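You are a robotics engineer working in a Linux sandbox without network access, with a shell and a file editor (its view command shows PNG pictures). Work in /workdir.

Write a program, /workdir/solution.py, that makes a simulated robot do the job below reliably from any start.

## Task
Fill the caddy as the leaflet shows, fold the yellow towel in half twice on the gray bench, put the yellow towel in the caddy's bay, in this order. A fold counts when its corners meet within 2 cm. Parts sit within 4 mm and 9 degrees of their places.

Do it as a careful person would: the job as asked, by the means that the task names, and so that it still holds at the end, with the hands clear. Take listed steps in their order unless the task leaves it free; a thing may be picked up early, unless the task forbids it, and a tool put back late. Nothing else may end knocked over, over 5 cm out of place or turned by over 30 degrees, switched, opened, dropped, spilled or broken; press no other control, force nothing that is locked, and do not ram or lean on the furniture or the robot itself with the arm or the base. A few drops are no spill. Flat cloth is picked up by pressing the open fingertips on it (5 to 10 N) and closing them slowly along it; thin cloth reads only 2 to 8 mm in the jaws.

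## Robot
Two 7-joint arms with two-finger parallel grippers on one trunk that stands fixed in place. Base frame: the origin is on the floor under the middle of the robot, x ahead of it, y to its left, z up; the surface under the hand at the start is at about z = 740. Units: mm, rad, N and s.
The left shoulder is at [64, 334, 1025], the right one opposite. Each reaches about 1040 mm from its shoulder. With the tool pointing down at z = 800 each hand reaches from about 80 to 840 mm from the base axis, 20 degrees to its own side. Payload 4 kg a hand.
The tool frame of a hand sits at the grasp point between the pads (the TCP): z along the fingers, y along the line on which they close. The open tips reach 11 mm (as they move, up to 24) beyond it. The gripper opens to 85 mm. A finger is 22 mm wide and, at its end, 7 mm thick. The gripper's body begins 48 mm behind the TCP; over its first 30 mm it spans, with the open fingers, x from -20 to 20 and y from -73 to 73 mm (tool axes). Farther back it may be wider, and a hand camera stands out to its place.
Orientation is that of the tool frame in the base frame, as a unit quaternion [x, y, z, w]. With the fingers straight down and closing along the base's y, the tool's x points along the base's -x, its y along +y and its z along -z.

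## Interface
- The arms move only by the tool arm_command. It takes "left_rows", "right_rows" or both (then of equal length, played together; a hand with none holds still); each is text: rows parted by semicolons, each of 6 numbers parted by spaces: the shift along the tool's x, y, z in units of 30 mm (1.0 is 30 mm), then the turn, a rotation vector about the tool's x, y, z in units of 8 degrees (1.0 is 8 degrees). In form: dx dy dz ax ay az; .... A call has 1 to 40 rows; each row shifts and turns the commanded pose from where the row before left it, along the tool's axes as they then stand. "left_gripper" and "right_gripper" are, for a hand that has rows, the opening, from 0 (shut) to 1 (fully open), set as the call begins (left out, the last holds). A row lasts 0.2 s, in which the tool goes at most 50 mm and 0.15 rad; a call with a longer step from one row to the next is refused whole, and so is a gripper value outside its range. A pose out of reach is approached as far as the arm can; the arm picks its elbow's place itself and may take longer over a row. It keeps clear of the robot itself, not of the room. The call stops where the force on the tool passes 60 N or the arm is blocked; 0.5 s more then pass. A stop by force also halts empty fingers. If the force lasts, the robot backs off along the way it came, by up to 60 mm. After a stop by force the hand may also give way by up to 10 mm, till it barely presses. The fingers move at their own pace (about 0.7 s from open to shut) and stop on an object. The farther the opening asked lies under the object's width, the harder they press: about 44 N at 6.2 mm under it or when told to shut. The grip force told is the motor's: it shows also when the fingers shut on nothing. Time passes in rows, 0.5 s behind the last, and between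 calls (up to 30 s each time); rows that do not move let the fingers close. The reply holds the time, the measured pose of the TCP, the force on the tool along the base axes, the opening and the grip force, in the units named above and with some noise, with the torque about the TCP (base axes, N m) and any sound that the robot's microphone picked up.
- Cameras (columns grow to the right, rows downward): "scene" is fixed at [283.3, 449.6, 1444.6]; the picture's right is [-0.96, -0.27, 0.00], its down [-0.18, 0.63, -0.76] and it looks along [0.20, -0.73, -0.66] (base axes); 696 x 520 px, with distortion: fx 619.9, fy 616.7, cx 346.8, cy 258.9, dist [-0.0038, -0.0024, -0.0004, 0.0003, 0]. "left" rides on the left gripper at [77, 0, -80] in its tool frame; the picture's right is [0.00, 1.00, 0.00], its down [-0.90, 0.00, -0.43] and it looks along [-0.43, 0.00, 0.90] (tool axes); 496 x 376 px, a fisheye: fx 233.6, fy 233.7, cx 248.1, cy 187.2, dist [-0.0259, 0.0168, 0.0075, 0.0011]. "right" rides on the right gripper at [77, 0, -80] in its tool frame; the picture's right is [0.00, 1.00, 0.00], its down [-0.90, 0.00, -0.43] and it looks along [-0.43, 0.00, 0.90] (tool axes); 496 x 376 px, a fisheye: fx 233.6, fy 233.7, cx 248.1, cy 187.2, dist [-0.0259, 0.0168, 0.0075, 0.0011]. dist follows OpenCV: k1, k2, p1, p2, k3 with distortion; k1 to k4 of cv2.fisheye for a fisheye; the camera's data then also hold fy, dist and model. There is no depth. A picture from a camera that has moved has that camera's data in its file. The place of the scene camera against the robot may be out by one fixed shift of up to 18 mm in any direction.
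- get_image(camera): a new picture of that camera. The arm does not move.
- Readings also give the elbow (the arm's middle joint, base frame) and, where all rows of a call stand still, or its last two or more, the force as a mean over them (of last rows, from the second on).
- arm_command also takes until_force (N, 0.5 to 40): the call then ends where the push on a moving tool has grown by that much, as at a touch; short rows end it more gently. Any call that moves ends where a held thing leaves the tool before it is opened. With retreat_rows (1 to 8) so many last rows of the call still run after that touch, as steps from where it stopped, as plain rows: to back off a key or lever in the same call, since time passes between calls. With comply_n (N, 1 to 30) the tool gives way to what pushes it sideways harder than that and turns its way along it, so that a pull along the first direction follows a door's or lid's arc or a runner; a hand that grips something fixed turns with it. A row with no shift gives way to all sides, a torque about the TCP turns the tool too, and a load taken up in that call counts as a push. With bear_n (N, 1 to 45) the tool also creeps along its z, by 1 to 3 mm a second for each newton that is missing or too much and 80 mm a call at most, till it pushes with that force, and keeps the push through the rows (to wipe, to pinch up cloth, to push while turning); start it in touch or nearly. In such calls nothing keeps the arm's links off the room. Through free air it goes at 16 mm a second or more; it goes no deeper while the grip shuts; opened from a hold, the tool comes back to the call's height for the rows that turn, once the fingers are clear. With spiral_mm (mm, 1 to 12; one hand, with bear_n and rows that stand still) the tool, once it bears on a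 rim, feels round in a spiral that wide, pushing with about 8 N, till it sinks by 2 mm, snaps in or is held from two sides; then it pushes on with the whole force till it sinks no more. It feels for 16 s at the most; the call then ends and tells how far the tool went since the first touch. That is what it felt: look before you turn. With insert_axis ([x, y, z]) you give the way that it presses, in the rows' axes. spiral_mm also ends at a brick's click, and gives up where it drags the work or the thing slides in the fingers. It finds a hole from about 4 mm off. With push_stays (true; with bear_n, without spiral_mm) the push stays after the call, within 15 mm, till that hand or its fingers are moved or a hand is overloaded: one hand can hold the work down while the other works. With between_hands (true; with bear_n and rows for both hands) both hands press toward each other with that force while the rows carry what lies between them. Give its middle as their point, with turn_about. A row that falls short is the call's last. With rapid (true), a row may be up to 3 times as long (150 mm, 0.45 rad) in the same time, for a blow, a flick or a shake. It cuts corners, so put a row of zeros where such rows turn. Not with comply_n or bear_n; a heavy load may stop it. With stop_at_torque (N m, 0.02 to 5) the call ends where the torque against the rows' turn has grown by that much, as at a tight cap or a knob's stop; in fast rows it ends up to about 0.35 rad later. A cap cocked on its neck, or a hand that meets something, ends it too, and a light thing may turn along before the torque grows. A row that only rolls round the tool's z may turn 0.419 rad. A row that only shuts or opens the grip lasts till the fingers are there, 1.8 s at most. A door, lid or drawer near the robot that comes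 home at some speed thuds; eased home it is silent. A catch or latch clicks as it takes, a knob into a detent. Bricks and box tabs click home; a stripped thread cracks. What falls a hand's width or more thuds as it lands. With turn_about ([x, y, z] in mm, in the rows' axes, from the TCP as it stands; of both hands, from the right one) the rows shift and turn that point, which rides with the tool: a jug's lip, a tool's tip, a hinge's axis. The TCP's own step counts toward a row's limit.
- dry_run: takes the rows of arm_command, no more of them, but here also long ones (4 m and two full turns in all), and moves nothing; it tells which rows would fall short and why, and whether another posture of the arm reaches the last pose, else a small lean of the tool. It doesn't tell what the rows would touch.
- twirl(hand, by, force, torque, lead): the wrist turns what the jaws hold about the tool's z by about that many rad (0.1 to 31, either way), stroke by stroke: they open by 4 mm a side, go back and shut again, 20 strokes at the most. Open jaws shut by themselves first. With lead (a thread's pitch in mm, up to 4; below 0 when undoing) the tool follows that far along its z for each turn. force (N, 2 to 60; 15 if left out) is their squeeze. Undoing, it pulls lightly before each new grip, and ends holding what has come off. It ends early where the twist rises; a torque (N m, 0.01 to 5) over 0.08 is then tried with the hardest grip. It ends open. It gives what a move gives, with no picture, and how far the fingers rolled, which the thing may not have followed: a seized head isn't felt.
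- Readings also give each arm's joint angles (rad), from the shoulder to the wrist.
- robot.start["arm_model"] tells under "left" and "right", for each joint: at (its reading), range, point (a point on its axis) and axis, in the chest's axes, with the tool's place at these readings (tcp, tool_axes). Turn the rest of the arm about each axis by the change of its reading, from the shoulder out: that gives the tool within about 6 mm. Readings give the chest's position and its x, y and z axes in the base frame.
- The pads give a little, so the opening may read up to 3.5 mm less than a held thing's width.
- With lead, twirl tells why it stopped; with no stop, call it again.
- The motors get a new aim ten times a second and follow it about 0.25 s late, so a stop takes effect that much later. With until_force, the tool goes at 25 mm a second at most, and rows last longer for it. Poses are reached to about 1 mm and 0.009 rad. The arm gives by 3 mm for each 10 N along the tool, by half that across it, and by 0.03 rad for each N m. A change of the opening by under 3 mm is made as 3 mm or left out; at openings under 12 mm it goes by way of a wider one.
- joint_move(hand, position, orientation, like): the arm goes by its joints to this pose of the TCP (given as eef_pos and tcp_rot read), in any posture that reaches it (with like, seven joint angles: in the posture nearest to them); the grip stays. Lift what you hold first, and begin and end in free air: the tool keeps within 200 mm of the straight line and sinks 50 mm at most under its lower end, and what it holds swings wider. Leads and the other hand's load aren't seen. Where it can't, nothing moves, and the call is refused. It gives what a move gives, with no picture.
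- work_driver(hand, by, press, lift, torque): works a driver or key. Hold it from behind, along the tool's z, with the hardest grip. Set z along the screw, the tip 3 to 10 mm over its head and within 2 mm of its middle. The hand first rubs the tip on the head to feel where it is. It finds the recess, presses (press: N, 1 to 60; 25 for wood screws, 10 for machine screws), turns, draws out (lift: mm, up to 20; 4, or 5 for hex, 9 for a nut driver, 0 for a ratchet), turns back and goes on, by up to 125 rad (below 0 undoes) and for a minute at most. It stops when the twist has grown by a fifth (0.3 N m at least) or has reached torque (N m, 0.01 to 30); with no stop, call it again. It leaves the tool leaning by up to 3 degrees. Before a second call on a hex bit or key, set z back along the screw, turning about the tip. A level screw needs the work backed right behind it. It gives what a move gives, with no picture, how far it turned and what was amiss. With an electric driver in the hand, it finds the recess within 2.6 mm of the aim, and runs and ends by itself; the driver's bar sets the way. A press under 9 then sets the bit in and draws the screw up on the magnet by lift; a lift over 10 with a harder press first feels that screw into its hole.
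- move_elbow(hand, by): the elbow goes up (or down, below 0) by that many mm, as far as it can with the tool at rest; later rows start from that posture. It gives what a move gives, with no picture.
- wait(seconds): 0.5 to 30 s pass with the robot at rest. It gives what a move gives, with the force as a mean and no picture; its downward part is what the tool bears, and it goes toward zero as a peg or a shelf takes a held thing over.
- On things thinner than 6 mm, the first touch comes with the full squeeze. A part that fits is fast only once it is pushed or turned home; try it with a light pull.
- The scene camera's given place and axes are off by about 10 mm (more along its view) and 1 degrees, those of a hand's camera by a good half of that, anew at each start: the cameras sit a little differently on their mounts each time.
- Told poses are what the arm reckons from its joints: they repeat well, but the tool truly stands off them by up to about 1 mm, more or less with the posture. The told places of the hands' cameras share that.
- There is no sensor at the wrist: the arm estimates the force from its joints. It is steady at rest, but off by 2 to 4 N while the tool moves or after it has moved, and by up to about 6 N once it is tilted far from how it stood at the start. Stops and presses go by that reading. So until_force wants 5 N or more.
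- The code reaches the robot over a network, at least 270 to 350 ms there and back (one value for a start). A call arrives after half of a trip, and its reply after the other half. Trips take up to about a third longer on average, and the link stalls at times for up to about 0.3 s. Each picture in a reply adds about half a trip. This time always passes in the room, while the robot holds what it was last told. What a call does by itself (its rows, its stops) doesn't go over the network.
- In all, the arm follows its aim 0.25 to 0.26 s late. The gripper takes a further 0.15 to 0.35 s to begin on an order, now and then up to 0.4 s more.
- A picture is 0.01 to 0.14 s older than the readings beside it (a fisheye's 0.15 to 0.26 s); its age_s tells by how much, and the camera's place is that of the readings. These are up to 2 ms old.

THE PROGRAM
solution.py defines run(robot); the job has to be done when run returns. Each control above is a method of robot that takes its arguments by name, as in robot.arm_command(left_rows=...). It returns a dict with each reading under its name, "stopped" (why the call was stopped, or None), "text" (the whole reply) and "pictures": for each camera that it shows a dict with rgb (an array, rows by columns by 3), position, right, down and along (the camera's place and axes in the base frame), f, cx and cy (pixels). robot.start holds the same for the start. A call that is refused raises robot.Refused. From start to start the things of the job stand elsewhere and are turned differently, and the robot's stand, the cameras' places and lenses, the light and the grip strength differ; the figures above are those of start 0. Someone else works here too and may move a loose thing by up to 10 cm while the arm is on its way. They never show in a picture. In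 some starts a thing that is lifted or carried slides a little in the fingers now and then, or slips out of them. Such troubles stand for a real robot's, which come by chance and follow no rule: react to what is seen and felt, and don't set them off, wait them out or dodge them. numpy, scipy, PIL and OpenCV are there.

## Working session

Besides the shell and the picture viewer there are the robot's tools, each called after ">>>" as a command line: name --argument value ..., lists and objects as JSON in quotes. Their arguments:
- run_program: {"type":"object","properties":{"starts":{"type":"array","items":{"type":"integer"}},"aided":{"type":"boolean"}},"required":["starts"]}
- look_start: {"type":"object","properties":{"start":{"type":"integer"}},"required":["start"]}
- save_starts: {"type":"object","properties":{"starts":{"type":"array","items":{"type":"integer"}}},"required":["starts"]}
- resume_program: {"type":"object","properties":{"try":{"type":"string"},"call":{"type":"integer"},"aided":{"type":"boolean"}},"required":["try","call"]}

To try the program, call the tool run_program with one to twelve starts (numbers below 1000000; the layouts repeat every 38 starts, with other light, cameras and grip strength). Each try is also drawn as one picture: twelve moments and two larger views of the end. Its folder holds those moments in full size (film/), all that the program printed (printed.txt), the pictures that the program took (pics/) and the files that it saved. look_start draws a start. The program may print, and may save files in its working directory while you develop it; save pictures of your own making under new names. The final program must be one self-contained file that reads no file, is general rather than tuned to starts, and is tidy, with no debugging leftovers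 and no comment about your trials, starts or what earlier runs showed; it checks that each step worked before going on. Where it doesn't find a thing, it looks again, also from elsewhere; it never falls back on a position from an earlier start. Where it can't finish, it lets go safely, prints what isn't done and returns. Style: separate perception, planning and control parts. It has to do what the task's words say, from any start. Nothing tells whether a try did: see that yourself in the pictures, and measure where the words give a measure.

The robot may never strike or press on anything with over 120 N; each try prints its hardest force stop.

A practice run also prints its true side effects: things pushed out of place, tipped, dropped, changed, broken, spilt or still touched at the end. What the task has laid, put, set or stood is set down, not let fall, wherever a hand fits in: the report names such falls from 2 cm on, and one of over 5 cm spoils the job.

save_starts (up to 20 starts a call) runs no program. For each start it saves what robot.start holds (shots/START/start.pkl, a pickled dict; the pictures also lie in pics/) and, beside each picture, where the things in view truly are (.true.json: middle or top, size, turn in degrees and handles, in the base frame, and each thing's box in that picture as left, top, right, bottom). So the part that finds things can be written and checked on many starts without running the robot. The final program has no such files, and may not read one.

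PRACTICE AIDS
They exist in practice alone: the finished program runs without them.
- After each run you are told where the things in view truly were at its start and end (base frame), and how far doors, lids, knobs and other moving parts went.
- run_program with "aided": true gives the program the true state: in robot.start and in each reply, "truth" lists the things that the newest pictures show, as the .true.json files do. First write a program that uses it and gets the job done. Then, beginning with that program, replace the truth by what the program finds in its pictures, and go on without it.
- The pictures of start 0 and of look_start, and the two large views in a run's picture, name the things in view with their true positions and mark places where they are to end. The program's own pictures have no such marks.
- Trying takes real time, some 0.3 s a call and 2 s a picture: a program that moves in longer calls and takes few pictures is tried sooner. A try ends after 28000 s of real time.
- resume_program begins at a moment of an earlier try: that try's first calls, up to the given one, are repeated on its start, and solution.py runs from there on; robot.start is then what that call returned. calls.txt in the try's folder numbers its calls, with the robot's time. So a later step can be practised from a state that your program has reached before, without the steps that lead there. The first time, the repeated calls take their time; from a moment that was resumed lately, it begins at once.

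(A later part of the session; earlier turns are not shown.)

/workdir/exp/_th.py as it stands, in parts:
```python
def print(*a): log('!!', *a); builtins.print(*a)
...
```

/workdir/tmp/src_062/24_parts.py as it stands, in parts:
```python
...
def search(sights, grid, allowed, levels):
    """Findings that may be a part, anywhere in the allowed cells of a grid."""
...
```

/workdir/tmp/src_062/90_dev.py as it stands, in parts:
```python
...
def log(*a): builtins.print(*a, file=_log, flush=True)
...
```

```bash
cd /workdir; cat src/36_cloth.py src/42_survey.py; cat dev.py; cat exp/_th.py exp/_fh.py exp/full.py; cat lg.sh
```

```text
# ============================================================================
# Planning: handling the towel
# ============================================================================

FINGERTIPS = vec(0, 0, fingertip_reach(0))
# After no, one and two folds: by how much a side may be too long, too short or bent, and a corner blunt.
TOLERANCES = ((8, 10, 9, 10), (6.5, 10, 9, 12), (7.5, 15, 8, 9.5))
RUN_UP = 125.0  # hanging cloth first grazes the bench this far, so that its hem trails and does not tuck under
HEM_INSET = 36.0  # a pleat this far from a hem flattens again by the hem's weight
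FOLD_PINCH, WIDE_PINCH = 42.0, 80.0
EIGHT_LAYERS = 3.8  # the least that they read in the jaws


class Site:
    """The free part of the bench left of the caddy; places on it count from its near right corner."""

    def __init__(self, scene):
        front, _, _, left = scene.bench
        x, y = CADDY_HALF
        caddy = scene.caddy.apply(box_corners(-x, x, -y, y, 0, 0))[:, 1].max()
        self.corner = vec(max(front, 280), max(caddy + 45, min(-60, left - 490)), BENCH_Z)

    def at(self, ahead, aside, height=0.0):
        return self.corner + (ahead, aside, height)

    @property
    def overhead(self):
        """Where a hand holds the towel up so that it hangs clear of everything."""
        return vec(520, self.corner[1] + 120, 1395)


@dataclass(frozen=True)
class Station:
    """A point on the way of held cloth, and the way it faces there."""
    point: np.ndarray
    direction: float = 0.0
    lean: float = 0.0  # how far the fingers lean that way
    bank: float = 0.0  # how steeply the line from the right hand to the left one rises

    def moved(self, ahead=0.0, up=0.0, lean=None):
        point = self.point + ahead * heading(self.direction) + up * UP
        return Station(point, self.direction, self.lean if lean is None else lean)


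@dataclass(frozen=True)
class Hold:
    """How a hand stands to a station: how far to its left, with its camera on which side, and leaning toward that."""
    aside: float = 0.0
    facing: float = 0.0
    splay: float = 0.0

    def pose(self, reach, station, opening=0.0, slack=0.14, evenness=0.7):
        R = rot_z(station.direction) @ rot_y(-station.lean) @ hand_down(self.facing, self.splay)
        point = station.point + rot_z(station.direction) @ rot_x(station.bank) @ vec(0, self.aside, 0)
        return leaned(reach, point, R, fingertip_reach(opening) * UP, slack, evenness)

    def pressing(self, reach, station, opening):
        """The pose in which both open fingertips are about to bear on the cloth."""
        return self.pose(reach, station.moved(up=8), opening, 0.05, 5)


def leaned(reach, point, R, offset, slack=0.14, evenness=0.7):
    """A tool pose that has its point `offset` at a point, with axes R or tilted as little as the arm needs.

    A tilt that lifts one finger above the other counts `evenness` times as much as one that does not.
    """
    angles = np.radians(np.arange(-60, 61, 3))
    tilts = np.array(list(itertools.product(angles, angles)))
    closing = unit(at_height(R[:, 1], 0))
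    axes = Rotation.from_rotvec(tilts @ [np.cross(closing, UP), closing]).as_matrix() @ R
    places = point - axes @ offset
    lack = np.maximum(slack - reach.slack(*reach.joints(places, axes)), 0)
    best = (np.hypot(evenness * tilts[:, 0], tilts[:, 1]) + 14 * lack).argmin()
    return Pose(places[best], axes[best])


def overlook(reach, camera):
    """A pose of the right hand from which its camera looks down from a place."""
    return leaned(reach, camera, hand_down(80, 10), CAMERA_AT, 0.2)


def rest_pose(reach, site, side):
    """Where a hand waits while the other works on the site."""
    station = Station(site.at(120, 500, 250), 60) if side == "left" else Station(site.at(100, -230, 300), -20)
    return Hold().pose(reach, station)


def level_hold(side, half=0.0):
    """The hold of a hand that reaches in from its own side with level fingers, its camera underneath."""
    return Hold(SIDES[side] * half, 105 * SIDES[side], -85)


def tip_pinch(outline, tip, inset, facing):
    """The station and hold that pinch a tip of the cloth, with the camera about on the side `facing`."""
    inward = outline.inward(tip)
    return Station(tip + inset * heading(inward), inward), Hold(facing=90 if wrap(facing - inward) > 0 else -90)


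def pair_pinch(left, right):
    """The station between two points, facing across the line through them, and half their distance."""
    return Station((left + right) / 2, wrap(bearing(left - right) - 90)), distance(left, right) / 2


def middle_pinch(panel):
    """The station in the middle of a panel, facing along it, and half its width there."""
    return Station(panel.middle, panel.direction), panel.widths.mean() / 2


@dataclass
class Hem:
    """A side of a spread towel: how little it looks like a true edge, and how to take it."""
    flaw: float
    station: Station
    holds: dict


def hems(outline):
    """Its near and its right side, each between the tips that stick out farthest toward its ends."""
    for ends, facing, doubt in (((135, -140), 90, 0), ((-140, -45), -90, 8)):
        tips = [outline.farthest_along(direction) for direction in ends]
        edge, half = pair_pinch(*tips)
        bend = np.abs((outline.stretch(*tips) - edge.point) @ heading(edge.direction)).max()
        flaw = np.abs(np.subtract(TOWEL, 2 * half + 3)).min() + bend + doubt
        holds = {side: Hold(sign * (half - 12), facing) for side, sign in SIDES.items()}
        yield Hem(flaw, edge.moved(HEM_INSET), holds)


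def best_hem(outline, reaches):
    """The soundest side that both hands can take with their fingers well upright."""
    def cost(hem):
        poses = [hem.holds[side].pose(reach, hem.station) for side, reach in reaches.items()]
        return hem.flaw + 1.5 * max(180 - tilt_of(pose) for pose in poses)

    return min(hems(outline), key=cost)


def caddy_gaps(points, caddy):
    """How far points lie outside the caddy; below 0 inside it."""
    local = np.abs(caddy.local(points)[:, :2]) - CADDY_HALF
    return np.where(local.max(axis=1) > 0, np.linalg.norm(np.maximum(local, 0), axis=1), local.max(axis=1))


def lies_in_bay(outline, caddy):
    x, y, _ = caddy.local(outline.border).T
    inside = x.min() > INSERT_END - 8 and x.max() < CADDY_HALF[0] + 2 and np.abs(y).max() < CADDY_HALF[1] + 2
    return inside and 0.19 < outline.area / np.prod(TOWEL) < 0.3


def heap_tip(outline, scene):
    """A point that sticks out of a heap, away from the caddy's walls and the bench's edge, and toward the right arm."""
    room = np.minimum(np.abs(caddy_gaps(outline.border, scene.caddy)), outline.border[:, 0] - scene.bench[0] + 35)
    out = outline.border - outline.middle
    score = np.linalg.norm(out, axis=1) + 0.3 * out @ heading(200) + 4 * np.minimum(room, 50)
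    return outline.border[score.argmax()]


def trailing(start, end):
    """Stations that hang cloth from one hand over a point, then draw it out along the bench toward another."""
    direction = bearing(end - start)
    last = Station(end, direction).moved(up=15)
    return [Station(start, direction).moved(up=450), last.moved(-25, 10), last]


def wheeling(start, end, banks):
    """Stations that wheel two hands round each other, while their middle goes from one point to another."""
    count = int(abs(banks[1] - banks[0]) / 20) + 2
    return [Station(point, bank=bank) for point, bank in zip(np.linspace(start, end, count), np.linspace(*banks, count))][1:]


def laying(last, length, spare=0.0, trail=0.0):
    """Stations that lay hanging cloth of a length, or up to `spare` more, flat on the bench up to the last one.

    It first hangs still for a moment, from fingers that lean back by `trail`.
    """
    first = last.moved(-length - spare - RUN_UP, length + spare + 18, -trail)
    return [*[first.moved(up=15)] * 6, first, last.moved(-length, length - 38, -trail),
            last.moved(-length / 2, length / 2 - 25, (last.lean - trail) / 2), last.moved(-25, 3), last]


def turning(start, end, early):
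    """Stations that lift cloth at one station and turn it on its way to another; the share `early` while it rises."""
    turn = wrap(end.direction - start.direction)
    shares = np.linspace(early, 1, int(abs(turn) / 30) + 2)[:-1]
    first = at_height(start.point, end.point[2])
    return [start.moved(up=40, lean=0),
            *(Station(first + (end.point - first) * s, start.direction + turn * s) for s in shares), end]


def stowing(start, caddy, lead):
    """Stations that turn the folded towel on the bench and draw it over the caddy's left wall into the bay.

    The fingers hold it `lead` ahead of its middle.
    """
    def in_caddy(x, y, z, direction, lean=0.0):
        return Station(caddy.apply(vec(x, y, z)), caddy.yaw + direction, lean)

    entry = in_caddy(25, 225, 22, -72)
    turn = wrap(entry.direction - start.direction)
    first, last = (station.moved(-lead - 30).point for station in (start, entry))
    swing = [Station(at_height(first + (last - first) * s, entry.point[2]), start.direction + turn * s ** 1.5)
             .moved(lead + 30) for s in np.linspace(0, 1, 6)]
    x = BAY_MIDDLE[0]
    return swing + [in_caddy(x - 20, 195, 55, -76), in_caddy(x, 125, 60, -86), in_caddy(x, 70, 55, -90),
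                    in_caddy(x, -11 - lead, 34, -90, 15), in_caddy(x, -16 - lead, 16, -90, 15)]


def sheet_size(panel):
    """The towel's length and width, the way round that it lies."""
    return TOWEL if panel.widths.mean() < np.mean(TOWEL) else TOWEL[::-1]


def misfit(panel, sheet, folds, flap):
    """How far a panel is from a sheet folded so many times, turned a quarter each time; up to 1 it is neat.

    A side that is too long shows layers that do not meet; one that is a little short may only be puffed up.
    An unfolded sheet may have a flap turned back, which falls open when it is lifted.
    """
    longer, shorter, stray, blunt = TOLERANCES[folds]
    length, width = (sheet_size(panel), (sheet[1], sheet[0] / 2), (sheet[1] / 2, sheet[0] / 2))[folds]
    if folds == 0:
        length = np.clip(panel.lengths, length - 1.4 * flap, length - flap)
    excess = np.r_[panel.lengths - length, panel.widths - width]
    return max(excess.max() / longer, -excess.min() / shorter, panel.strays.max() / stray, panel.blunts.max() / blunt)


# ============================================================================
# Control: looking round
# ============================================================================

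PARKED = {"left": Pose([400, 330, 1090], hand_down(-20)), "right": Pose([400, -560, 1090], hand_down(10))}
SURVEY = ((380, -650, 0), (660, -650, 15), (660, -350, 25), (380, -350, 0))
SECOND_SURVEY = ((640, -150, 30), (300, -150, 10), (300, -500, 10), (560, -480, 20))


def sweep(arm, stations):
    """Views from high over the bench, before anything is known about it."""
    views = []
    for x, y, lean in stations:
        R = hand_down(10, lean)
        goal = Pose(vec(x, y, 1130) - R @ CAMERA_AT, R)
        arm.run(arm.reach.way(arm.aim, [goal], arm.joints)[0])
        if not arm.is_at(goal):
            arm.regroup(goal)
        views.append(arm.look())
    return views


def rise_and_park(arm):
    goals = [arm.pose.at_height(max(arm.pose.p[2], SAFE_Z)), PARKED[arm.side]]
    arm.run(arm.reach.way(arm.aim, goals, arm.joints)[0])
    if not arm.is_at(goals[-1]):
        arm.regroup(goals[-1])


def survey(rig):
    """Find the furniture; tells the scene and the views of it."""
    arm, views = rig.right, []
    rise_and_park(rig.left)
    for stations in (SURVEY, SECOND_SURVEY):
        views += sweep(arm, stations)
        caddy = find_caddy(views)
        furniture = caddy and (find_board(views, caddy), find_leaflet(views, caddy))
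        if furniture and all(furniture):
            break
    else:
        raise Trouble("the caddy, the drying board or the leaflet was not found")
    return Scene(find_bench(views), caddy, *furniture), views


def find_parts(arm, scene, views):
    """Calibrate the camera on the caddy's insert, and find the parts in the survey's views or in new ones."""
    calibrate_camera(arm, scene, views)
    scene.bench = find_bench(views)
    scene.board = find_board(views, scene.caddy) or scene.board
    scene.leaflet = find_leaflet(views, scene.caddy) or scene.leaflet
    scene.check_stands(views)
    for part in KIT:
        if part not in scene.parts and not scene.seek(part, views):
            comb_bench(arm, scene, part, views)


def calibrate_camera(arm, scene, far):
    """Find how the camera sits on its mount, and with it the caddy's exact place."""
    insert = scene.caddy.apply(vec(-95, 0, 20))
    relief = Relief(scene, extra=KIT[-1].shapes(scene.stand(KIT[-1])))
    for turn in (0, 15):
        near = []
        for facing, aside, height in ((0, 130, 290), (-80, 0, 175), (0, -50, 185), (80, 0, 175)):
            point = insert + vec(0, aside, 0)
            camera = point + height * (UP + 0.25 * heading(facing + turn))
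            near.append(arm.look_at(point, camera, relief, facing + turn))
        fit = calibrate([view for view in near if view], far, scene.caddy, KIT, arm.mount)
        if fit is not None:
            arm.mount, scene.caddy = fit
            return
    raise Trouble(f"the {arm.side} camera could not be set by the caddy's insert")


def comb_bench(arm, scene, part, views=None):
    """Look over the bench place by place till a part is found."""
    x0, _, y0, _ = scene.bench
    views = [] if views is None else views
    for dx, dy in ((40, 450), (40, 220), (250, 220), (440, 220), (440, 470), (250, 450), (250, 700), (40, 700), (250, 930)):
        point = vec(x0 + dx, y0 + dy, BENCH_Z)
        view = arm.look_at(point, point + 330 * UP, Relief(scene))
        if view is not None:
            views.append(view)
            if scene.seek(part, views[-6:]) and inspect(arm, scene, part, scene.parts[part].pose.apply(part.middle)):
                return
    raise Trouble(f"the {part.name} was not found")


def inspect(arm, scene, part, point, radius=60.0):
    """Look for a part round a point from three sides."""
    point, relief = at_height(point, BENCH_Z + 15), Relief(scene)
    height = 220 + 0.5 * radius
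    offsets = [0.4 * height * heading(angle) + height * UP for angle in (180, -60, 60)]
    views = [arm.look_at(point, point + offset, relief) for offset in offsets]
    views = [view for view in views if view]
    if len(views) < 2 or not scene.seek(part, views, point, radius):
        return False
    scene.parts[part].inspected = True
    return True


def view_caddy(arm, scene, aside, height, load=None):
    middle = scene.caddy.p
    pose = vantage(arm.reach, Relief(scene), middle, middle + vec(0, aside, height), arm.joints)
    if pose is None:
        raise Trouble("the caddy cannot be seen")
    arm.go(pose, Relief(scene), load=load)
    return arm.look()


def find_caddy_again(arm, scene, load=None):
    """Look for the caddy from high up, with the points of a load in the tool frame."""
    views = [view_caddy(arm, scene, aside, 380, load) for aside in (-70, 70)]
    guess = find_caddy(views)
    if guess is None or not any(scene.confirm_caddy(view, [] if load is None else [view.tool.apply(load)], guess)
                                for view in views):
        raise Trouble("the caddy was not found again")


def watch_caddy(arm, scene):
    """Make sure of the caddy's place."""
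    if not scene.confirm_caddy(view_caddy(arm, scene, 0, 300)):
        find_caddy_again(arm, scene)


import glob,pickle,json,sys,os
_src=''.join(open(f).read() for f in sorted(glob.glob('/workdir/src/[0-8]*.py')))
exec(compile(_src,'src','exec'))
np.set_printoptions(precision=1,suppress=True,linewidth=170)
def loadpic(path):
    d=json.load(open(path[:-4]+'.json')); d['rgb']=cv2.imread(path)[:,:,::-1].copy(); return d
def pics(run,cam=''):
    fs=sorted(glob.glob(f'/workdir/runs/{run}/pics/*{cam}.png'),key=lambda x:int(x.split('/')[-1].split('_')[0]))
    return [f for f in fs if not f.split('/')[-1].startswith('000')]
def views(run,cam='',mount=np.zeros(6)):
    out=[]
    rs=[r for r in recs(run) if cam in r['camera']]
    for f,r in zip(pics(run,cam)[-len(rs):],rs):
        h=r['camera']; g=r['reading']; v=View(loadpic(f),mount,Pose(g[h+'_eef_pos'],Rotation.from_quat(g[h+'_tcp_rot']).as_matrix()),g[h+'_width']); v.truth={t['name']:t for t in r['truth'] or []}; v.n=r['n']; v.side=h; out.append(v)
    return out
def u8(a): return np.clip(a,0,255).astype(np.uint8)
def recs(run): return pickle.load(open(f'/workdir/runs/{run}/rec.pkl','rb'))
def truth0(i):
    T={}
    for c in ('scene','left','right'):
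        for t in json.load(open(f'/workdir/shots/{i%38}/pics/000_{c}.true.json'))['things']: T[t['name']]=t
    return T
def plane(v,P,x0,x1,y0,y1,res,z=0):
    X,Y=np.meshgrid(np.arange(x1,x0,-res),np.arange(y1,y0,-res),indexing='ij')
    m=v.project(P.apply(np.stack([X,Y,0*X+z],-1))).astype(np.float32)
    return u8(cv2.remap(v.rgb,m[...,0],m[...,1],cv2.INTER_CUBIC))
def show(ims,cols,scale=1,labels=None,path='/workdir/tmp/m.png'):
    h=max(i.shape[0] for i in ims); w=max(i.shape[1] for i in ims); rows=-(-len(ims)//cols)
    M=np.zeros((rows*h,cols*w,3),np.uint8)
    for k,i in enumerate(ims):
        i=u8(i)
        if i.ndim==2: i=np.dstack([i]*3)
        M[k//cols*h:k//cols*h+i.shape[0],k%cols*w:k%cols*w+i.shape[1]]=i[:,:,::-1]
    M=cv2.resize(M,None,fx=scale,fy=scale,interpolation=cv2.INTER_AREA if scale<1 else cv2.INTER_CUBIC)
    for k,l in enumerate(labels or []): cv2.putText(M,str(l),(int(k%cols*w*scale)+3,int(k//cols*h*scale)+13),0,0.45,(0,255,255),1)
    cv2.imwrite(path,M)
def caddy_true(i):
    t=truth0(i)['green caddy']; return Pose([*t['centre'][:2],740],rot_z(t['yaw']+90))
def true_pose(part,t):
    R=rot_z(t['yaw']+90)
    return Pose(np.array(t['centre'])-R@part.middle*[1,1,0]-[0,0,t['centre'][2]-t['foot_top_z'][0]],R)
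def draw(v,part,pose,im,k=1,o=(0,0),col=(0,255,0)):
    for vert,c in part.pieces:
        h=cv2.convexHull(((v.project(pose.apply(vert))-o+0.5)*k-0.5).astype(np.float32)); cv2.polylines(im,[np.round(h*16).astype(np.int32)],True,col,1,cv2.LINE_AA,4)
def crop(v,part,pose,half=40,k=3,more=()):
    c=np.round(v.project(pose.apply(part.middle))).astype(int)-half
    im=cv2.warpAffine(u8(v.rgb),np.float32([[k,0,(0.5-c[0])*k-0.5],[0,k,(0.5-c[1])*k-0.5]]),(2*half*k,2*half*k),flags=cv2.INTER_CUBIC)
    draw(v,part,pose,im,k,c)
    for p in more: draw(v,part,p,im,k,c,(255,0,255))
    return im
PART={p.name:p for p in KIT}
def scene_of(st):
    M=pickle.load(open('/workdir/tmp/mounts.pkl','rb')); m,cp,cR=M[st]; C=Pose(cp,cR); vs=views(f'011_start{st}','right',m)[:4]
    be=find_bench(vs); L=find_leaflet(vs,C) or Pose([be[0]+570,be[2]+690,740])
    return Scene(be,C,find_board(vs,C),L),vs
import re
def mount_of(run):
    for l in open(f'/workdir/runs/{run}/log.txt'):
        if l.startswith('> mount'): return np.array(eval(l[8:]))
def events(run,pat):
    out=[];last=None
    for l in open(f'/workdir/runs/{run}/log.txt'):
        m=re.match(r'#(\d+) img',l)
        if m: last=int(m.group(1))
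        if re.search(pat,l): out.append((last,l.strip()))
    return out
def bench_true(i):
    T=truth0(i)
    if 'gray bench' not in T:
        return (345.,1125.,-860.,520.)
    b=T['gray bench']['top']; return (b[0]-390,b[0]+390,b[1]-690,b[1]+690)
def drawo(v,o,h=3):
    im=u8(v.rgb).copy()
    if o: cv2.polylines(im,[np.round(v.project(o.border+h*UP)*16).astype(np.int32)],True,(255,0,255),1,cv2.LINE_AA,4)
    return im
def load_scene(run):
    d=pickle.load(open(f'/workdir/runs/{run}/scene.pkl','rb')); return Scene(d['bench'],*[Pose(*f) for f in d['frames']]),d['mount']
def print(*a): log('!!', *a); builtins.print(*a)
def corners(spy): return np.array(spy.truth['yellow towel']['own_corners'], float)
def spread(spy):
    C = corners(spy); return round(max(distance(a, b) for a in C for b in C))
def I(a): return str(np.round(a).astype(int).tolist()).replace(', ', ',')
class Enough(Exception): pass
def towel_hook(spy, limit=99, until=9999):
    count = [0]
    def before(name):
        f = getattr(Folder, name)
        def g(self, *a, **k):
            count[0] += 1
            if count[0] > limit or spy.last['time'] > until: raise Enough()
            log('!! STEP', name, f'#{spy.n} t{spy.last["time"]}'); return f(self, *a, **k)
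        setattr(Folder, name, g)
    for n in ('fetch', 'open_out', 'lay_anew', 'fold_sheet', 'fold_strip', 'stow'): before(n)
    def looked(self, o, *a, **k):
        sc = self.scene
        pickle.dump(dict(bench=sc.bench, frames=[(f.p, f.R) for f in (sc.caddy, sc.board, sc.leaflet)], mount=self.right.mount), open('scene.pkl', 'wb'))
        if 'yellow towel' not in spy.truth: return
        C = corners(spy); p = o.panel(10)
        m = misfit(p, self.sheet, self.folds, self.flap)
        if m < 5:
            F = Pose(p.middle, rot_z(p.direction)); L = F.local(C)
            pairs = sorted(distance(a, b) for a, b in itertools.combinations(C, 2))
            log(f'!!   panel#{spy.n} f{self.folds} m{m:.2f}', I(p.middle[:2]), round(p.direction), 'L', p.lengths, 'W', p.widths, 'stray', I(p.strays), 'blunt', I(p.blunts), 'C', I(L), I([pairs[:4], pairs[:2], pairs[-1:]][self.folds]))
        else: log(f'!!   look#{spy.n}', f'area {o.area / np.prod(TOWEL):.2f}', 'cut', len(o.cut), 'flaws', I([h.flaw for h in hems(o)]), 'C', I(C - self.site.corner))
    wrapm(Folder, 'look', looked)
    def pinched(self, r, holds, station, *a, **k):
        if 'yellow towel' not in spy.truth: return
        C = corners(spy)
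        log('!!   pinch', *[f"{arm.side[0]} w{arm.width} at{I(self.fingertips(arm)[:2] - self.site.corner[:2])} corner {min(distance(c, arm.pose.apply(FINGERTIPS)) for c in C):.0f}" for arm in holds])
    wrapm(Folder, 'pinch', pinched)
    wrapm(Folder, 'gather', lambda self, r, poses, op, *a: all(self.has_cloth(arm) for arm in poses) or log(f'!!   MISS#{spy.n} op{op}', *[f'{arm.side[0]} w{arm.width} lean{180 - tilt_of(arm.pose):.0f}' for arm in poses]))
    def caught(self, r, arm):
        C = corners(spy); k = np.argmin([distance(c, arm.pose.p) for c in C])
        log(f'!!   caught {arm.side[0]} w{arm.width} L{r:.0f} corner{k}', I(arm.pose.local(C[k])), 'z', I(C[:, 2]))
    wrapm(Folder, 'catch_lowest', caught)
    f = hanging_tip
    def tip(views, top, bite):
        t = f(views, top, bite); C = corners(spy); log('!!   tip', None if t is None else I(t - top), 'true', I(C[C[:, 2].argmin()] - top)); return t
    globals()['hanging_tip'] = tip
def load_scene(rig, run):
    d = pickle.load(open(f'/workdir/runs/{run}/scene.pkl', 'rb')); rig.right.mount = d['mount']
    return Scene(d['bench'], *[Pose(*f) for f in d['frames']])
def trace_hook(spy):
    def show(tag, self):
        if 'yellow towel' in spy.truth and self.folds: log(f'!!     {tag}#{spy.n}', f'w{self.left.width}/{self.right.width}', spread(spy), I(corners(spy) - self.site.corner))
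    wrapm(Folder, 'pinch', lambda self, *a, **k: show('pinched', self))
    wrapm(Folder, 'flatten_corners', lambda self, *a, **k: show('patted', self))
    wrapm(Folder, 'unpleat', lambda self, *a, **k: show('unpleated', self))
def hook(spy):
    def err(part, pose):
        t = spy.truth.get(part.name)
        return f"err{pose.apply(part.middle) - t['centre']} tilt {tilt_of(pose):.1f}/{t['tilt']}" + (f" yaw {wrap(pose.yaw - t['yaw'] - 90, 90):.1f}" if part.turns else '') if t else ''
    def found(tag):
        def after(sc, r, part, *a, **k):
            f = sc.parts.get(part); log('>', tag, part.name, r, f and f'{f.likeness:.2f} ' + err(part, f.pose))
        return after
    for n in ('confirm', 'confirm_in_hole', 'seek'): wrapm(Scene, n, found(n))
    wrapm(Scene, 'finding_in_hole', lambda sc, r, part, v: log('> inhole', part.name, f'{r.likeness:.2f}', err(part, r.pose)))
    wrapm(Scene, 'held_pose', lambda sc, r, part, view, exp: log('> held', 'slid' if distance(r.p, exp.p) > 0.01 else 'same', r.p - exp.p, f'L{likeness(sc.sights(part, [view], view.tool.p), view.tool @ r):.2f}', err(part, view.tool @ r)))
    def cad(sc, r, *a):
        t = spy.truth['green caddy']; log('> caddy', r, np.round(sc.caddy.p[:2], 2).tolist(), f'{sc.caddy.yaw:.2f}', t['centre'], t['yaw'] + 90)
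    wrapm(Scene, 'confirm_caddy', cad)
    f = Packer.feel_into_hole
    def lower(self, part, place):
        r = f(self, part, place); log('> lowered', r, self.arm.pose.p - place.p); return r
    Packer.feel_into_hole = lower
    g = Packer.pick
    def pick(self, part, plan):
        fl = lambda P: f"{wrap(bearing(P.R[:,1])+90):.0f}/{np.degrees(np.arcsin(P.R[2,0])):.0f}"
        log('>> PLAN', part.name, f'{plan.cost:.1f}', (plan.start @ plan.grip.tool).p, fl(plan.start @ plan.grip.tool), '->', (plan.target @ plan.grip.tool).p, fl(plan.target @ plan.grip.tool), plan.grip.opening)
        return g(self, part, plan)
    Packer.pick = pick
job = run
def run(robot):
    spy = Spy(robot); hook(spy); towel_hook(spy, 14, 1100); trace_hook(spy)
    wrapm(Packer, 'fill', lambda s, r: log(f'!! FILLED #{spy.n} t{spy.last["time"]}'))
    try: job(spy)
    except Enough: print('ENOUGH')
    log('!! END spread', spread(spy), f't{spy.last["time"]}')
#!/bin/bash
# lg.sh RUN [pattern]: summary lines of a run's log
d=$(ls -d /workdir/runs/$1* | head -${3:-9}); for r in $d; do echo "== ${r##*/}"; grep -- "${2:-^!!}" $r/log.txt | cut -c1-200; done
```

```bash
cd /workdir; cat tmp/pan.py; python3 tmp/pan.py 2 fold_strip stow | tail -40; ./lg.sh 063 '^!!' | grep -v "tip \|caught" | cut -c1-190 | head -120
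```

```text
import glob,re,sys
rows=[]
for f in sorted(glob.glob('runs/0[4-9]*/log.txt')):
    prev=''
    for l in open(f):
        if l.startswith('!! STEP'): prev=l.split()[2]
        if 'TRIAL' in l: prev='trial'
        if 'RESET' in l: prev='reset'
        m=re.search(r'panel#(\d+) f(\d) m([\d.]+).* L \[(.*?)\] W \[(.*?)\] stray (\S+) blunt (\S+) C (\S+) (\S+)',l)
        if m and m[2]==sys.argv[1] and prev in sys.argv[2:]:
            rows.append((max(eval(m[9])),f.split('/')[1],m[1],prev,m[3],' '.join(m[4].split()),' '.join(m[5].split()),m[6],m[7],[c[2] for c in eval(m[8])]))
for r in sorted(rows): print(*r)
15 063_start64 352 fold_strip 1.11 150.9 147.5 153.4 157.6 [6,7,1,3] [1,11,2,1] [3, 1, 1, 2]
16 063_start76 335 fold_strip 0.48 155.9 159.5 140.9 147. [2,2,2,4] [0,3,2,3] [3, 16, 1, 2]
16 063_start85 330 stow 1.58 158.9 157.2 149.5 146. [3,4,2,4] [5,1,2,5] [8, 14, 11, 7]
18 058_start46 165 stow 1.11 157. 156.3 146.7 142.8 [5,3,3,5] [6,4,4,3] [10, 9, 7, 18]
19 063_start76 361 stow 1.77 157. 150.5 148.4 160.3 [9,10,7,3] [2,13,3,3] [9, 19, 7, 8]
20 061_start58 212 stow 1.31 154.2 156.8 149.2 142.3 [2,4,3,4] [1,1,3,5] [22, 10, 7, 23]
20 061_start58 214 stow 1.38 153.8 157.3 149.7 142.5 [1,4,3,4] [2,1,3,5] [22, 10, 7, 23]
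21 048_start10 266 fold_strip 1.49 160.4 140.2 160.9 154.9 [3,3,6,7] [4,4,5,8] [11, 10, 17, 9]
22 047_start29 206 stow 1.02 170.7 142.2 148.6 121.9 [10,14,16,11] [13,8,12,3] [7, 17, 7, 9]
22 058_start46 145 stow 1.38 159.5 157.6 149. 145.2 [5,5,4,7] [8,6,6,6] [11, 9, 7, 19]
22 058_start46 147 stow 1.06 156.6 155.2 146.3 142.6 [6,4,4,7] [8,6,6,5] [11, 9, 7, 19]
24 047_start22 210 stow 1.24 164.3 127.5 142.7 129.9 [13,6,19,13] [18,3,1,6] [23, 14, 13, 7]
24 054_start46 121 stow 1.48 157.2 160.3 146.7 137.7 [2,5,5,2] [3,3,7,2] [7, 14, 10, 9]
24 058_start46 124 fold_strip 0.94 151.4 151.7 151.6 160.7 [10,10,4,3] [2,13,4,3] [6, 3, 1, 16]
24 061_start58 190 fold_strip 0.44 150.3 147.8 154.6 154. [2,1,3,2] [1,2,1,2] [16, 2, 1, 21]
25 047_start22 198 fold_strip 0.37 158.8 155.6 147.2 145.2 [4,4,3,1] [3,7,1,1] [21, 7, 6, 1]
26 046_start29 124 stow 1.30 153.8 154.3 154.2 114.6 [9,8,7,9] [12,1,2,2] [14, 18, 7, 21]
27 047_start29 193 fold_strip 0.91 161.6 147.1 154.5 157.9 [10,10,4,4] [2,12,3,6] [1, 11, 1, 2]
28 061_start43 183 stow 2.56 162.6 166.2 158. 131.4 [15,8,8,14] [18,2,9,7] [10, 9, 9, 7]
28 061_start43 185 stow 2.49 163.2 165.7 158.2 131.2 [15,8,6,14] [18,2,9,7] [10, 9, 9, 7]
29 046_start29 111 fold_strip 0.98 162.5 147.1 158.8 157.4 [14,14,4,3] [2,17,5,6] [5, 12, 1, 13]
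29 048_start33 180 fold_strip 1.31 157.2 153.1 142.6 153.8 [14,5,5,13] [16,6,3,2] [1, 1, 8, 19]
29 061_start67 152 fold_strip 1.71 159.8 148.2 152.8 158.1 [12,11,3,3] [3,14,3,3] [2, 1, 1, 3]
30 048_start10 278 stow 1.60 158.5 161.4 152.2 133.7 [2,7,5,3] [1,3,1,2] [11, 16, 21, 11]
31 061_start43 164 fold_strip 1.78 160.4 146.4 153.6 161.9 [13,13,2,2] [1,18,1,3] [2, 1, 1, 1]
33 048_start21 193 fold_strip 1.17 169. 155.9 145. 149.3 [13,13,2,3] [2,16,1,5] [2, 3, 5, 6]
34 061_start67 169 stow 2.02 159. 162.1 149.5 147.3 [8,6,5,9] [10,6,9,5] [8, 7, 7, 12]
34 061_start67 171 stow 2.00 159.7 162. 149.6 147.3 [8,6,5,10] [11,6,9,4] [8, 7, 7, 12]
37 054_start54 116 fold_strip 1.36 159.2 153.5 156.5 167.4 [14,13,12,6] [8,16,12,6] [1, 1, 1, 2]
38 048_start21 205 stow 2.41 156.8 143.3 168.7 158.6 [9,5,6,9] [10,3,0,1] [14, 34, 13, 13]
41 056_start51 144 fold_strip 3.32 149.5 98.8 156.9 140.6 [12,4,12,11] [21,1,2,1] [2, 1, 2, 1]
44 047_start13 214 stow 1.39 160.1 159.9 155.6 129.7 [21,11,11,20] [25,1,2,1] [28, 15, 10, 9]
44 058_start59 139 fold_strip 2.97 173.7 146.6 155.9 157.1 [20,19,4,1] [1,24,1,1] [7, 2, 20, 9]
47 048_start33 296 fold_strip 2.90 184.6 143. 144.1 136.5 [19,19,6,3] [5,26,3,4] [13, 1, 8, 2]
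50 047_start13 202 fold_strip 1.71 179. 133. 160.8 152.5 [22,21,9,3] [3,28,2,3] [23, 9, 1, 5]
51 056_start59 122 fold_strip 2.10 158.5 160.8 120.7 156.6 [14,13,3,10] [2,21,1,4] [1, 1, 1, 1]
57 054_start54 128 stow 3.03 174.3 160.5 164.1 147. [12,2,7,15] [16,1,1,10] [7, 10, 7, 10]
86 057_start48 187 stow 3.24 162.3 131.6 176.2 163.6 [4,9,10,7] [4,6,12,8] [36, 17, 32, 36]
95 054_start42 118 fold_strip 3.97 182.7 144.8 171. 153.5 [20,22,15,15] [14,24,14,2] [1, 1, 1, 1]
119 048_start20 128 fold_strip 2.24 165.3 160.3 176.8 163.7 [18,22,18,18] [23,0,31,5] [1, 1, 2, 4]
== 063_start64
!!   look#11 area 0.20 cut 0 flaws [215,167] C [[171,2,1],[146,53,27],[242,15,2],[234,-119,34]]
!! STEP fetch #11 t27.3
!!   look#14 area 0.20 cut 0 flaws [214,165] C [[171,2,1],[146,53,27],[242,15,2],[234,-119,34]]
!!   pinch r w3.6 at[148,-24] corner 38
!! FILLED #232 t423.2
!!   look#234 area 0.22 cut 0 flaws [124,197] C [[242,41,11],[184,111,5],[223,208,1],[233,-8,1]]
!! STEP open_out #234 t426.7
!!   pinch l w3.6 at[239,183] corner 7
!!   look#272 area 0.52 cut 52 flaws [143,32] C [[300,-4,16],[114,158,10],[290,375,41],[74,197,3]]
!!   pinch r w2.5 at[88,193] corner 4
!!   panel#287 f0 m2.08 [477,105] -5 L [300.1 312.7] W [273.2 294.3] stray [17,4,3,7] blunt [1,5,6,4] C [[-151,-145,1],[-147,148,4],[146,153,4],[151,-137,17]] [290,294,294,302]
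!! STEP lay_anew #287 t560.6
!!   pinch l w2.5 at[86,307] corner 32 r w2.5 at[58,43] corner 21
!!   panel#304 f0 m1.35 [480,96] 0 L [262.9 264.1] W [294.3 288.8] stray [2,2,9,9] blunt [0,3,2,13] C [[86,-146,5],[86,144,5],[-131,142,9],[-132,-146,1]] [217,218,288,290]
!! STEP lay_anew #304 t605.7
!!   pinch l w2.5 at[89,283] corner 24 r w2.5 at[92,26] corner 34
!!   panel#321 f0 m0.58 [477,95] 1 L [262.8 264.6] W [289.7 292. ] stray [4,3,3,4] blunt [2,3,6,1] C [[-131,-146,1],[-129,145,3],[107,147,19],[87,-143,3]] [218,237,291,291]
!! STEP fold_sheet #321 t650.9
!!   pinch l w2.5 at[206,287] corner 61 r w2.5 at[210,22] corner 50
!!   panel#337 f1 m0.62 [491,65] 28 L [296.2 287.8] W [155.9 157.3] stray [5,5,3,2] blunt [5,7,1,1] C [[-149,73,2],[146,77,4],[149,74,3],[-146,74,1]] [3,4]
!! STEP fold_strip #337 t694.2
!!   pinch l w4.0 at[181,154] corner 136 r w3.2 at[228,67] corner 191
!!     pinched#344 w4.0/3.2 265 [[45,127,2],[274,254,4],[278,254,3],[47,129,1]]
!!   panel#352 f2 m1.11 [438,57] 0 L [150.9 147.5] W [153.4 157.6] stray [6,7,1,3] blunt [1,11,2,1] C [[-68,77,3],[-63,75,1],[-72,73,1],[-77,70,2]] [15]
!! STEP open_out #352 t737.9
!!   pinch r w2.5 at[91,59] corner 126
!!   look#388 area 0.37 cut 88 flaws [215,66] C [[283,-14,1],[103,161,5],[291,390,18],[105,190,1]]
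!!   pinch r w3.2 at[106,177] corner 14
!!   look#407 area 0.48 cut 0 flaws [30,30] C [[58,-29,1],[324,11,1],[318,299,28],[324,32,22]]
!! STEP open_out #407 t882.1
!!   pinch r w2.5 at[91,-18] corner 32
!!   look#443 area 0.43 cut 33 flaws [219,37] C [[298,-8,8],[98,172,9],[290,391,38],[130,215,3]]
!!   pinch r w2.5 at[111,169] corner 21
!!   panel#457 f0 m4.57 [476,98] 2 L [271.3 290.4] W [285.1 316.7] stray [14,13,6,11] blunt [0,21,6,7] C [[-142,-154,10],[147,-135,1],[158,135,2],[-111,127,1]] [269,270,283,290]
!! STEP lay_anew #457 t1007.1
!!   pinch l w2.5 at[84,274] corner 16 r w2.5 at[76,12] corner 21
!!   panel#474 f0 m2.76 [485,114] -8 L [243.9 256.2] W [292.1 316.1] stray [23,14,7,6] blunt [3,11,3,4] C [[124,-152,9],[-110,-150,16],[-139,150,11],[70,141,2]] [210,235,297,301]
!! STEP lay_anew #474 t1052.9
!!   pinch l w2.5 at[109,323] corner 33 r w3.2 at[93,49] corner 22
!!   panel#491 f0 m1.79 [487,95] 3 L [248.4 244.8] W [312.2 310.6] stray [13,12,10,10] blunt [1,18,2,9] C [[-126,-155,8],[76,-148,22],[88,155,11],[-102,128,1]] [192,203,284,303]
!! STEP lay_anew #491 t1098.2
!!   pinch l w2.5 at[108,275] corner 16 r w2.5 at[109,7] corner 20
!!   panel#511 f0 m0.64 [482,121] -3 L [244.2 261.8] W [314.3 310.6] stray [5,1,5,5] blunt [0,3,2,1] C [[114,-161,12],[-123,-156,6],[-128,156,8],[86,134,2]] [215,238,296,312]
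!! ENOUGH
!! END spread 399 t1147.6
== 063_start76
!!   look#11 area 0.24 cut 0 flaws [191,189] C [[255,76,1],[210,147,20],[366,80,1],[342,-15,1]]
!! FILLED #223 t404.9
!!   look#226 area 0.26 cut 0 flaws [193,182] C [[255,75,1],[210,146,20],[366,79,1],[342,-16,1]]
!! STEP open_out #226 t411.6
!!   pinch r w3.3 at[232,130] corner 2
!!   look#260 area 0.54 cut 57 flaws [53,32] C [[91,157,6],[334,-3,4],[124,192,3],[290,392,15]]
!!   pinch r w2.0 at[105,156] corner 2
!!   look#275 area 0.82 cut 0 flaws [12,30] C [[298,19,29],[39,34,11],[76,346,1],[311,306,32]]
!! STEP lay_anew #275 t533.9
!!   pinch l w2.4 at[110,328] corner 32 r w2.4 at[75,41] corner 31
!!   panel#290 f0 m2.07 [498,125] 0 L [228.8 222.9] W [314.  313.7] stray [4,8,3,1] blunt [1,7,1,1] C [[-84,-157,1],[71,-153,13],[70,157,3],[-126,130,1]] [155,198,290,310]
!! STEP lay_anew #290 t575.2
!!   pinch l w2.4 at[122,308] corner 31 r w2.4 at[129,27] corner 20
!!   panel#307 f0 m0.84 [493,123] 1 L [236.6 235.2] W [314.2 316.8] stray [1,2,3,2] blunt [0,2,3,1] C [[63,-158,3],[-117,-157,10],[-117,157,1],[73,147,27]] [180,192,306,314]
!! STEP fold_sheet #307 t620.5
!!   pinch l w2.4 at[225,314] corner 36 r w2.4 at[229,23] corner 24
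!!   panel#320 f1 m0.67 [492,79] 28 L [321.3 313.2] W [148.4 147.4] stray [4,3,2,3] blunt [6,4,1,1] C [[-160,66,1],[-156,71,11],[160,72,1],[157,66,1]] [6,12]
!! STEP fold_strip #320 t656.2
!!   pinch l w3.3 at[185,147] corner 144 r w2.9 at[226,69] corner 188
!!     pinched#327 w3.3/2.9 285 [[43,111,1],[45,117,11],[290,254,1],[290,249,1]]
!!   panel#335 f2 m0.48 [434,70] 2 L [155.9 159.5] W [140.9 147. ] stray [2,2,2,4] blunt [0,3,2,3] C [[-78,69,3],[-73,72,16],[-69,76,1],[-75,68,2]] [16]
!!     patted#341 w16.1/0.0 20 [[53,193,1],[54,199,8],[69,190,1],[63,182,1]]
!! STEP stow #341 t722.5
!!   pinch r w11.7 at[128,114] corner 98
!!     pinched#350 w16.1/11.7 19 [[47,192,1],[48,196,9],[64,190,1],[58,182,1]]
!!     unpleated#357 w16.1/80.1 19 [[371,-73,9],[373,-78,19],[364,-86,7],[360,-87,8]]
!!   panel#361 f2 m1.77 [589,-193] 2 L [157.  150.5] W [148.4 160.3] stray [9,10,7,3] blunt [2,13,3,3] C [[78,74,9],[80,68,19],[71,61,7],[67,60,8]] [19]
!! Done: the caddy is filled and the folded towel lies in its bay.
!! END spread 19 t776.5
== 063_start85
!!   look#11 area 0.23 cut 0 flaws [179,193] C [[268,-48,1],[227,35,17],[373,13,1],[389,-77,6]]
!! STEP fetch #11 t27.7
!!   look#14 area 0.21 cut 0 flaws [186,186] C [[268,-48,1],[227,35,17],[373,13,1],[389,-77,6]]
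!!   pinch r w3.9 at[247,7] corner 12
!! texture roller: it is not where it was
!! FILLED #211 t425.4
!!   look#214 area 0.34 cut 0 flaws [191,77] C [[300,140,1],[360,70,25],[172,204,10],[111,149,3]]
!! STEP open_out #214 t430.5
!!   pinch l w2.4 at[144,193] corner 33
!!   look#249 area 0.49 cut 42 flaws [275,37] C [[100,205,3],[302,-4,9],[103,193,2],[291,397,46]]
!!   pinch r w1.5 at[115,198] corner 5
!!   panel#263 f0 m1.34 [481,140] -9 L [303.6 315.4] W [282.5 293.2] stray [2,5,3,5] blunt [0,3,5,5] C [[-148,144,11],[-153,-146,6],[158,-139,3],[158,142,1]] [281,290,306,311]
!! STEP lay_anew #263 t555.6
!!   pinch l w2.4 at[94,317] corner 23 r w2.4 at[51,57] corner 22
!!   panel#280 f0 m0.42 [474,124] 3 L [280.2 279.7] W [294.3 290.5] stray [3,3,3,2] blunt [3,0,4,1] C [[115,145,13],[108,-146,8],[-141,-143,1],[-139,148,6]] [249,254,291,291]
!! STEP fold_sheet #280 t601.7
!!   pinch l w2.4 at[190,288] corner 80 r w2.7 at[204,21] corner 75
!!   panel#293 f1 m0.36 [491,95] 28 L [293.9 292.9] W [155.3 156.6] stray [2,3,2,2] blunt [0,4,3,1] C [[148,77,3],[-147,76,2],[-145,77,3],[149,77,7]] [2,4]
!! STEP fold_strip #293 t640.2
!!   pinch l w3.9 at[181,153] corner 136 r w3.3 at[227,66] corner 190
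!!     pinched#300 w3.9/3.3 263 [[273,254,3],[45,126,2],[47,128,3],[274,255,7]]
!!   panel#308 f2 m0.44 [440,85] 1 L [149.4 147.8] W [152.  156.3] stray [3,3,2,1] blunt [2,4,1,1] C [[-73,75,2],[-74,78,6],[-68,80,6],[-64,75,1]] [12]
!!     patted#314 w15.9/0.0 12 [[72,189,2],[70,192,6],[77,194,6],[81,189,1]]
!! STEP stow #314 t702.5
!!   pinch r w9.6 at[128,115] corner 96
!!     pinched#320 w15.9/9.6 13 [[61,194,2],[60,196,7],[67,189,7],[71,194,1]]
!!     unpleated#326 w15.9/80.4 16 [[329,-75,8],[330,-74,14],[335,-89,11],[331,-81,7]]
!!   panel#330 f2 m1.58 [566,-194] 14 L [158.9 157.2] W [149.5 146. ] stray [3,4,2,4] blunt [5,1,2,5] C [[77,73,8],[78,74,14],[79,58,11],[77,67,7]] [16]
!! Done: the caddy is filled and the folded towel lies in its bay.
!! END spread 16 t750.2
== 063_start97
!!   look#11 area 0.19 cut 0 flaws [184,226] C [[225,48,1],[209,131,26],[334,40,1],[285,-43,1]]
!! STEP fetch #11 t27.6
!!   look#15 area 0.19 cut 0 flaws [189,220] C [[225,48,1],[209,131,26],[334,40,1],[285,-43,1]]
!!   pinch r w4.0 at[228,102] corner 47
!! bamboo rib: it is not as it was set down
!! bamboo rib: it is not where it was
!! bamboo rib: it is not where it was
!! bamboo rib: it is not where it was
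!! Not done: filling the caddy and folding the towel and laying it in the bay (the bamboo rib could not be set in its hole).
!! END spread 303 t525.7
```

```bash
cd /workdir; cat > tmp/nf.py <<'E'
import glob,re,numpy as np
for f in sorted(glob.glob('runs/0[4-9]*/log.txt')):
    prev='';C1=None
    for l in open(f):
        if l.startswith('!! STEP'): prev=l.split()[2]
        m=re.search(r'panel#(\d+) f(\d) m([\d.]+) (\S+) (\S+) L \[(.*?)\] W \[(.*?)\] stray (\S+) blunt (\S+) C (\S+) (\S+)',l)
        if not m: continue
        C=np.array(eval(m[10]))
        if m[2]=='1': C1=C
        if m[2]=='2' and C1 is not None and prev in('fold_strip','stow'):
            near=C1[:,0]<0
            if near.sum()!=2: continue
            s=-1 if prev=='fold_strip' else 1
            ax=0 if prev=='fold_strip' else 1
            L=s*C[:,ax]; W=C[:,1-ax]
            print(f.split('/')[1],m[1],prev[:6],'mid',C1[:,0].mean(),'near',L[near],C[near,2],'far',L[~near],C[~near,2],'d',L[near].mean()-L[~near].mean(),'lat',W[near],W[~near],m[11])
E
python3 tmp/nf.py
```

```text
046_start29 111 fold_s mid -5.5 near [84 68] [ 5 13] far [65 64] [12  1] d 11.5 lat [61 78] [67 81] [29]
046_start29 124 stow mid -5.5 near [76 64] [14 21] far [57 61] [18  7] d 11.0 lat [58 70] [66 77] [26]
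047_start13 202 fold_s mid 3.0 near [62 58] [23  5] far [52 93] [9 1] d -12.5 lat [76 67] [75 48] [50]
047_start13 214 stow mid 3.0 near [48 44] [28  9] far [55 79] [15 10] d -21.0 lat [80 70] [70 54] [44]
047_start22 198 fold_s mid -1.0 near [71 80] [21  7] far [76 61] [6 1] d 7.0 lat [68 65] [69 56] [25]
047_start22 210 stow mid -1.0 near [49 69] [23 14] far [64 65] [13  7] d -5.5 lat [75 64] [68 70] [24]
047_start29 193 fold_s mid -0.75 near [62 83] [11  1] far [60 65] [1 2] d 10.0 lat [79 69] [83 78] [27]
047_start29 206 stow mid -0.75 near [57 76] [17  7] far [58 57] [7 9] d 9.0 lat [73 65] [77 74] [22]
048_start10 266 fold_s mid 0.25 near [57 56] [11  9] far [61 75] [10 17] d -11.5 lat [77 71] [79 73] [21]
048_start10 278 stow mid 0.25 near [47 44] [11 11] far [73 71] [16 21] d -26.5 lat [72 69] [76 74] [30]
048_start20 128 fold_s mid 1.0 near [108  32] [1 2] far [65 45] [1 4] d 15.0 lat [ 6 97] [33 95] [119]
048_start21 193 fold_s mid -1.75 near [74 75] [5 6] far [66 91] [2 3] d -4.0 lat [71 73] [75 55] [33]
048_start21 205 stow mid -1.75 near [58 49] [13 13] far [74 77] [14 34] d -22.0 lat [71 72] [75 59] [38]
048_start33 180 fold_s mid 1.75 near [78 58] [ 8 19] far [71 75] [1 1] d -5.0 lat [69 62] [58 76] [29]
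048_start33 296 fold_s mid 6.0 near [62 56] [8 2] far [94 58] [13  1] d -17.0 lat [71 64] [38 61] [47]
054_start42 118 fold_s mid 1.0 near [103  50] [1 1] far [67 42] [1 1] d 22.0 lat [37 81] [ 2 94] [95]
054_start46 108 fold_s mid -1.5 near [72 75] [8 2] far [61 66] [1 1] d 10.0 lat [77 80] [82 79] [14]
054_start46 121 stow mid -1.5 near [52 66] [14 10] far [74 64] [7 9] d -10.0 lat [75 75] [81 77] [24]
054_start54 116 fold_s mid 4.0 near [55 82] [1 2] far [67 80] [1 1] d -5.0 lat [86 69] [50 72] [37]
054_start54 128 stow mid 4.0 near [38 80] [ 7 10] far [81 79] [10  7] d -21.0 lat [90 67] [52 74] [57]
056_start51 144 fold_s mid -0.75 near [50 65] [2 1] far [23 37] [2 1] d 27.5 lat [74 70] [73 69] [41]
056_start59 122 fold_s mid -1.0 near [-54 -57] [1 1] far [-61 -58] [1 1] d 4.0 lat [39 43] [32 -9] [51]
057_start48 167 fold_s mid -1.75 near [81 77] [5 7] far [70 70] [1 3] d 9.0 lat [71 71] [75 69] [12]
057_start48 187 stow mid -1.75 near [87  3] [36 17] far [81 80] [32 36] d -35.5 lat [63 71] [73 68] [86]
058_start46 124 fold_s mid -0.25 near [81 63] [ 6 16] far [80 68] [3 1] d -2.0 lat [70 81] [70 75] [24]
058_start46 145 stow mid -0.25 near [74 55] [11 19] far [74 73] [9 7] d -9.0 lat [73 79] [74 76] [22]
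058_start46 147 stow mid -0.25 near [74 55] [11 19] far [74 73] [9 7] d -9.0 lat [73 79] [74 76] [22]
058_start46 165 stow mid -0.25 near [75 61] [10 18] far [75 75] [9 7] d -7.0 lat [73 77] [73 75] [18]
058_start46 183 stow mid -0.25 near [67 59] [ 9 16] far [67 68] [8 7] d -4.5 lat [73 76] [75 76] [13]
058_start59 139 fold_s mid -1.5 near [91 64] [ 2 20] far [59 51] [7 9] d 22.5 lat [55 79] [74 74] [44]
061_start43 164 fold_s mid 0.0 near [67 82] [2 1] far [55 64] [1 1] d 15.0 lat [74 67] [84 83] [31]
061_start43 183 stow mid 0.0 near [63 78] [10  7] far [63 58] [9 9] d 10.0 lat [74 66] [80 85] [28]
061_start43 185 stow mid 0.0 near [63 78] [10  7] far [63 59] [9 9] d 9.5 lat [74 66] [80 85] [28]
061_start58 190 fold_s mid -0.25 near [72 72] [16 21] far [70 62] [2 1] d 6.0 lat [74 72] [74 81] [24]
061_start58 212 stow mid -0.25 near [72 70] [22 23] far [72 71] [10  7] d -0.5 lat [73 70] [74 82] [20]
061_start58 214 stow mid -0.25 near [72 70] [22 23] far [72 71] [10  7] d -0.5 lat [73 71] [74 82] [20]
061_start67 152 fold_s mid -2.0 near [83 65] [2 3] far [80 59] [1 1] d 4.5 lat [67 76] [66 83] [29]
061_start67 169 stow mid -2.0 near [76 61] [ 8 12] far [72 46] [7 7] d 9.5 lat [74 76] [73 90] [34]
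061_start67 171 stow mid -2.0 near [76 61] [ 8 12] far [72 46] [7 7] d 9.5 lat [74 76] [73 90] [34]
061_start69 128 fold_s mid -0.75 near [77 80] [12  6] far [77 71] [2 1] d 4.5 lat [72 70] [74 67] [13]
061_start69 149 stow mid -0.75 near [65 72] [15 11] far [70 66] [9 7] d 0.5 lat [75 70] [75 72] [9]
061_start69 151 stow mid -0.75 near [65 72] [15 11] far [70 66] [9 7] d 0.5 lat [75 70] [75 72] [9]
063_start64 352 fold_s mid 0.0 near [68 77] [3 2] far [63 72] [1 1] d 5.0 lat [77 70] [75 73] [15]
063_start76 335 fold_s mid 0.25 near [78 73] [ 3 16] far [69 75] [1 2] d 3.5 lat [69 72] [76 68] [16]
063_start76 361 stow mid 0.25 near [74 68] [ 9 19] far [61 60] [7 8] d 10.5 lat [78 80] [71 67] [19]
063_start85 308 fold_s mid 1.25 near [74 68] [6 6] far [73 64] [2 1] d 2.5 lat [78 80] [75 75] [12]
063_start85 330 stow mid 1.25 near [74 58] [14 11] far [73 67] [8 7] d -4.0 lat [78 79] [77 77] [16]
```

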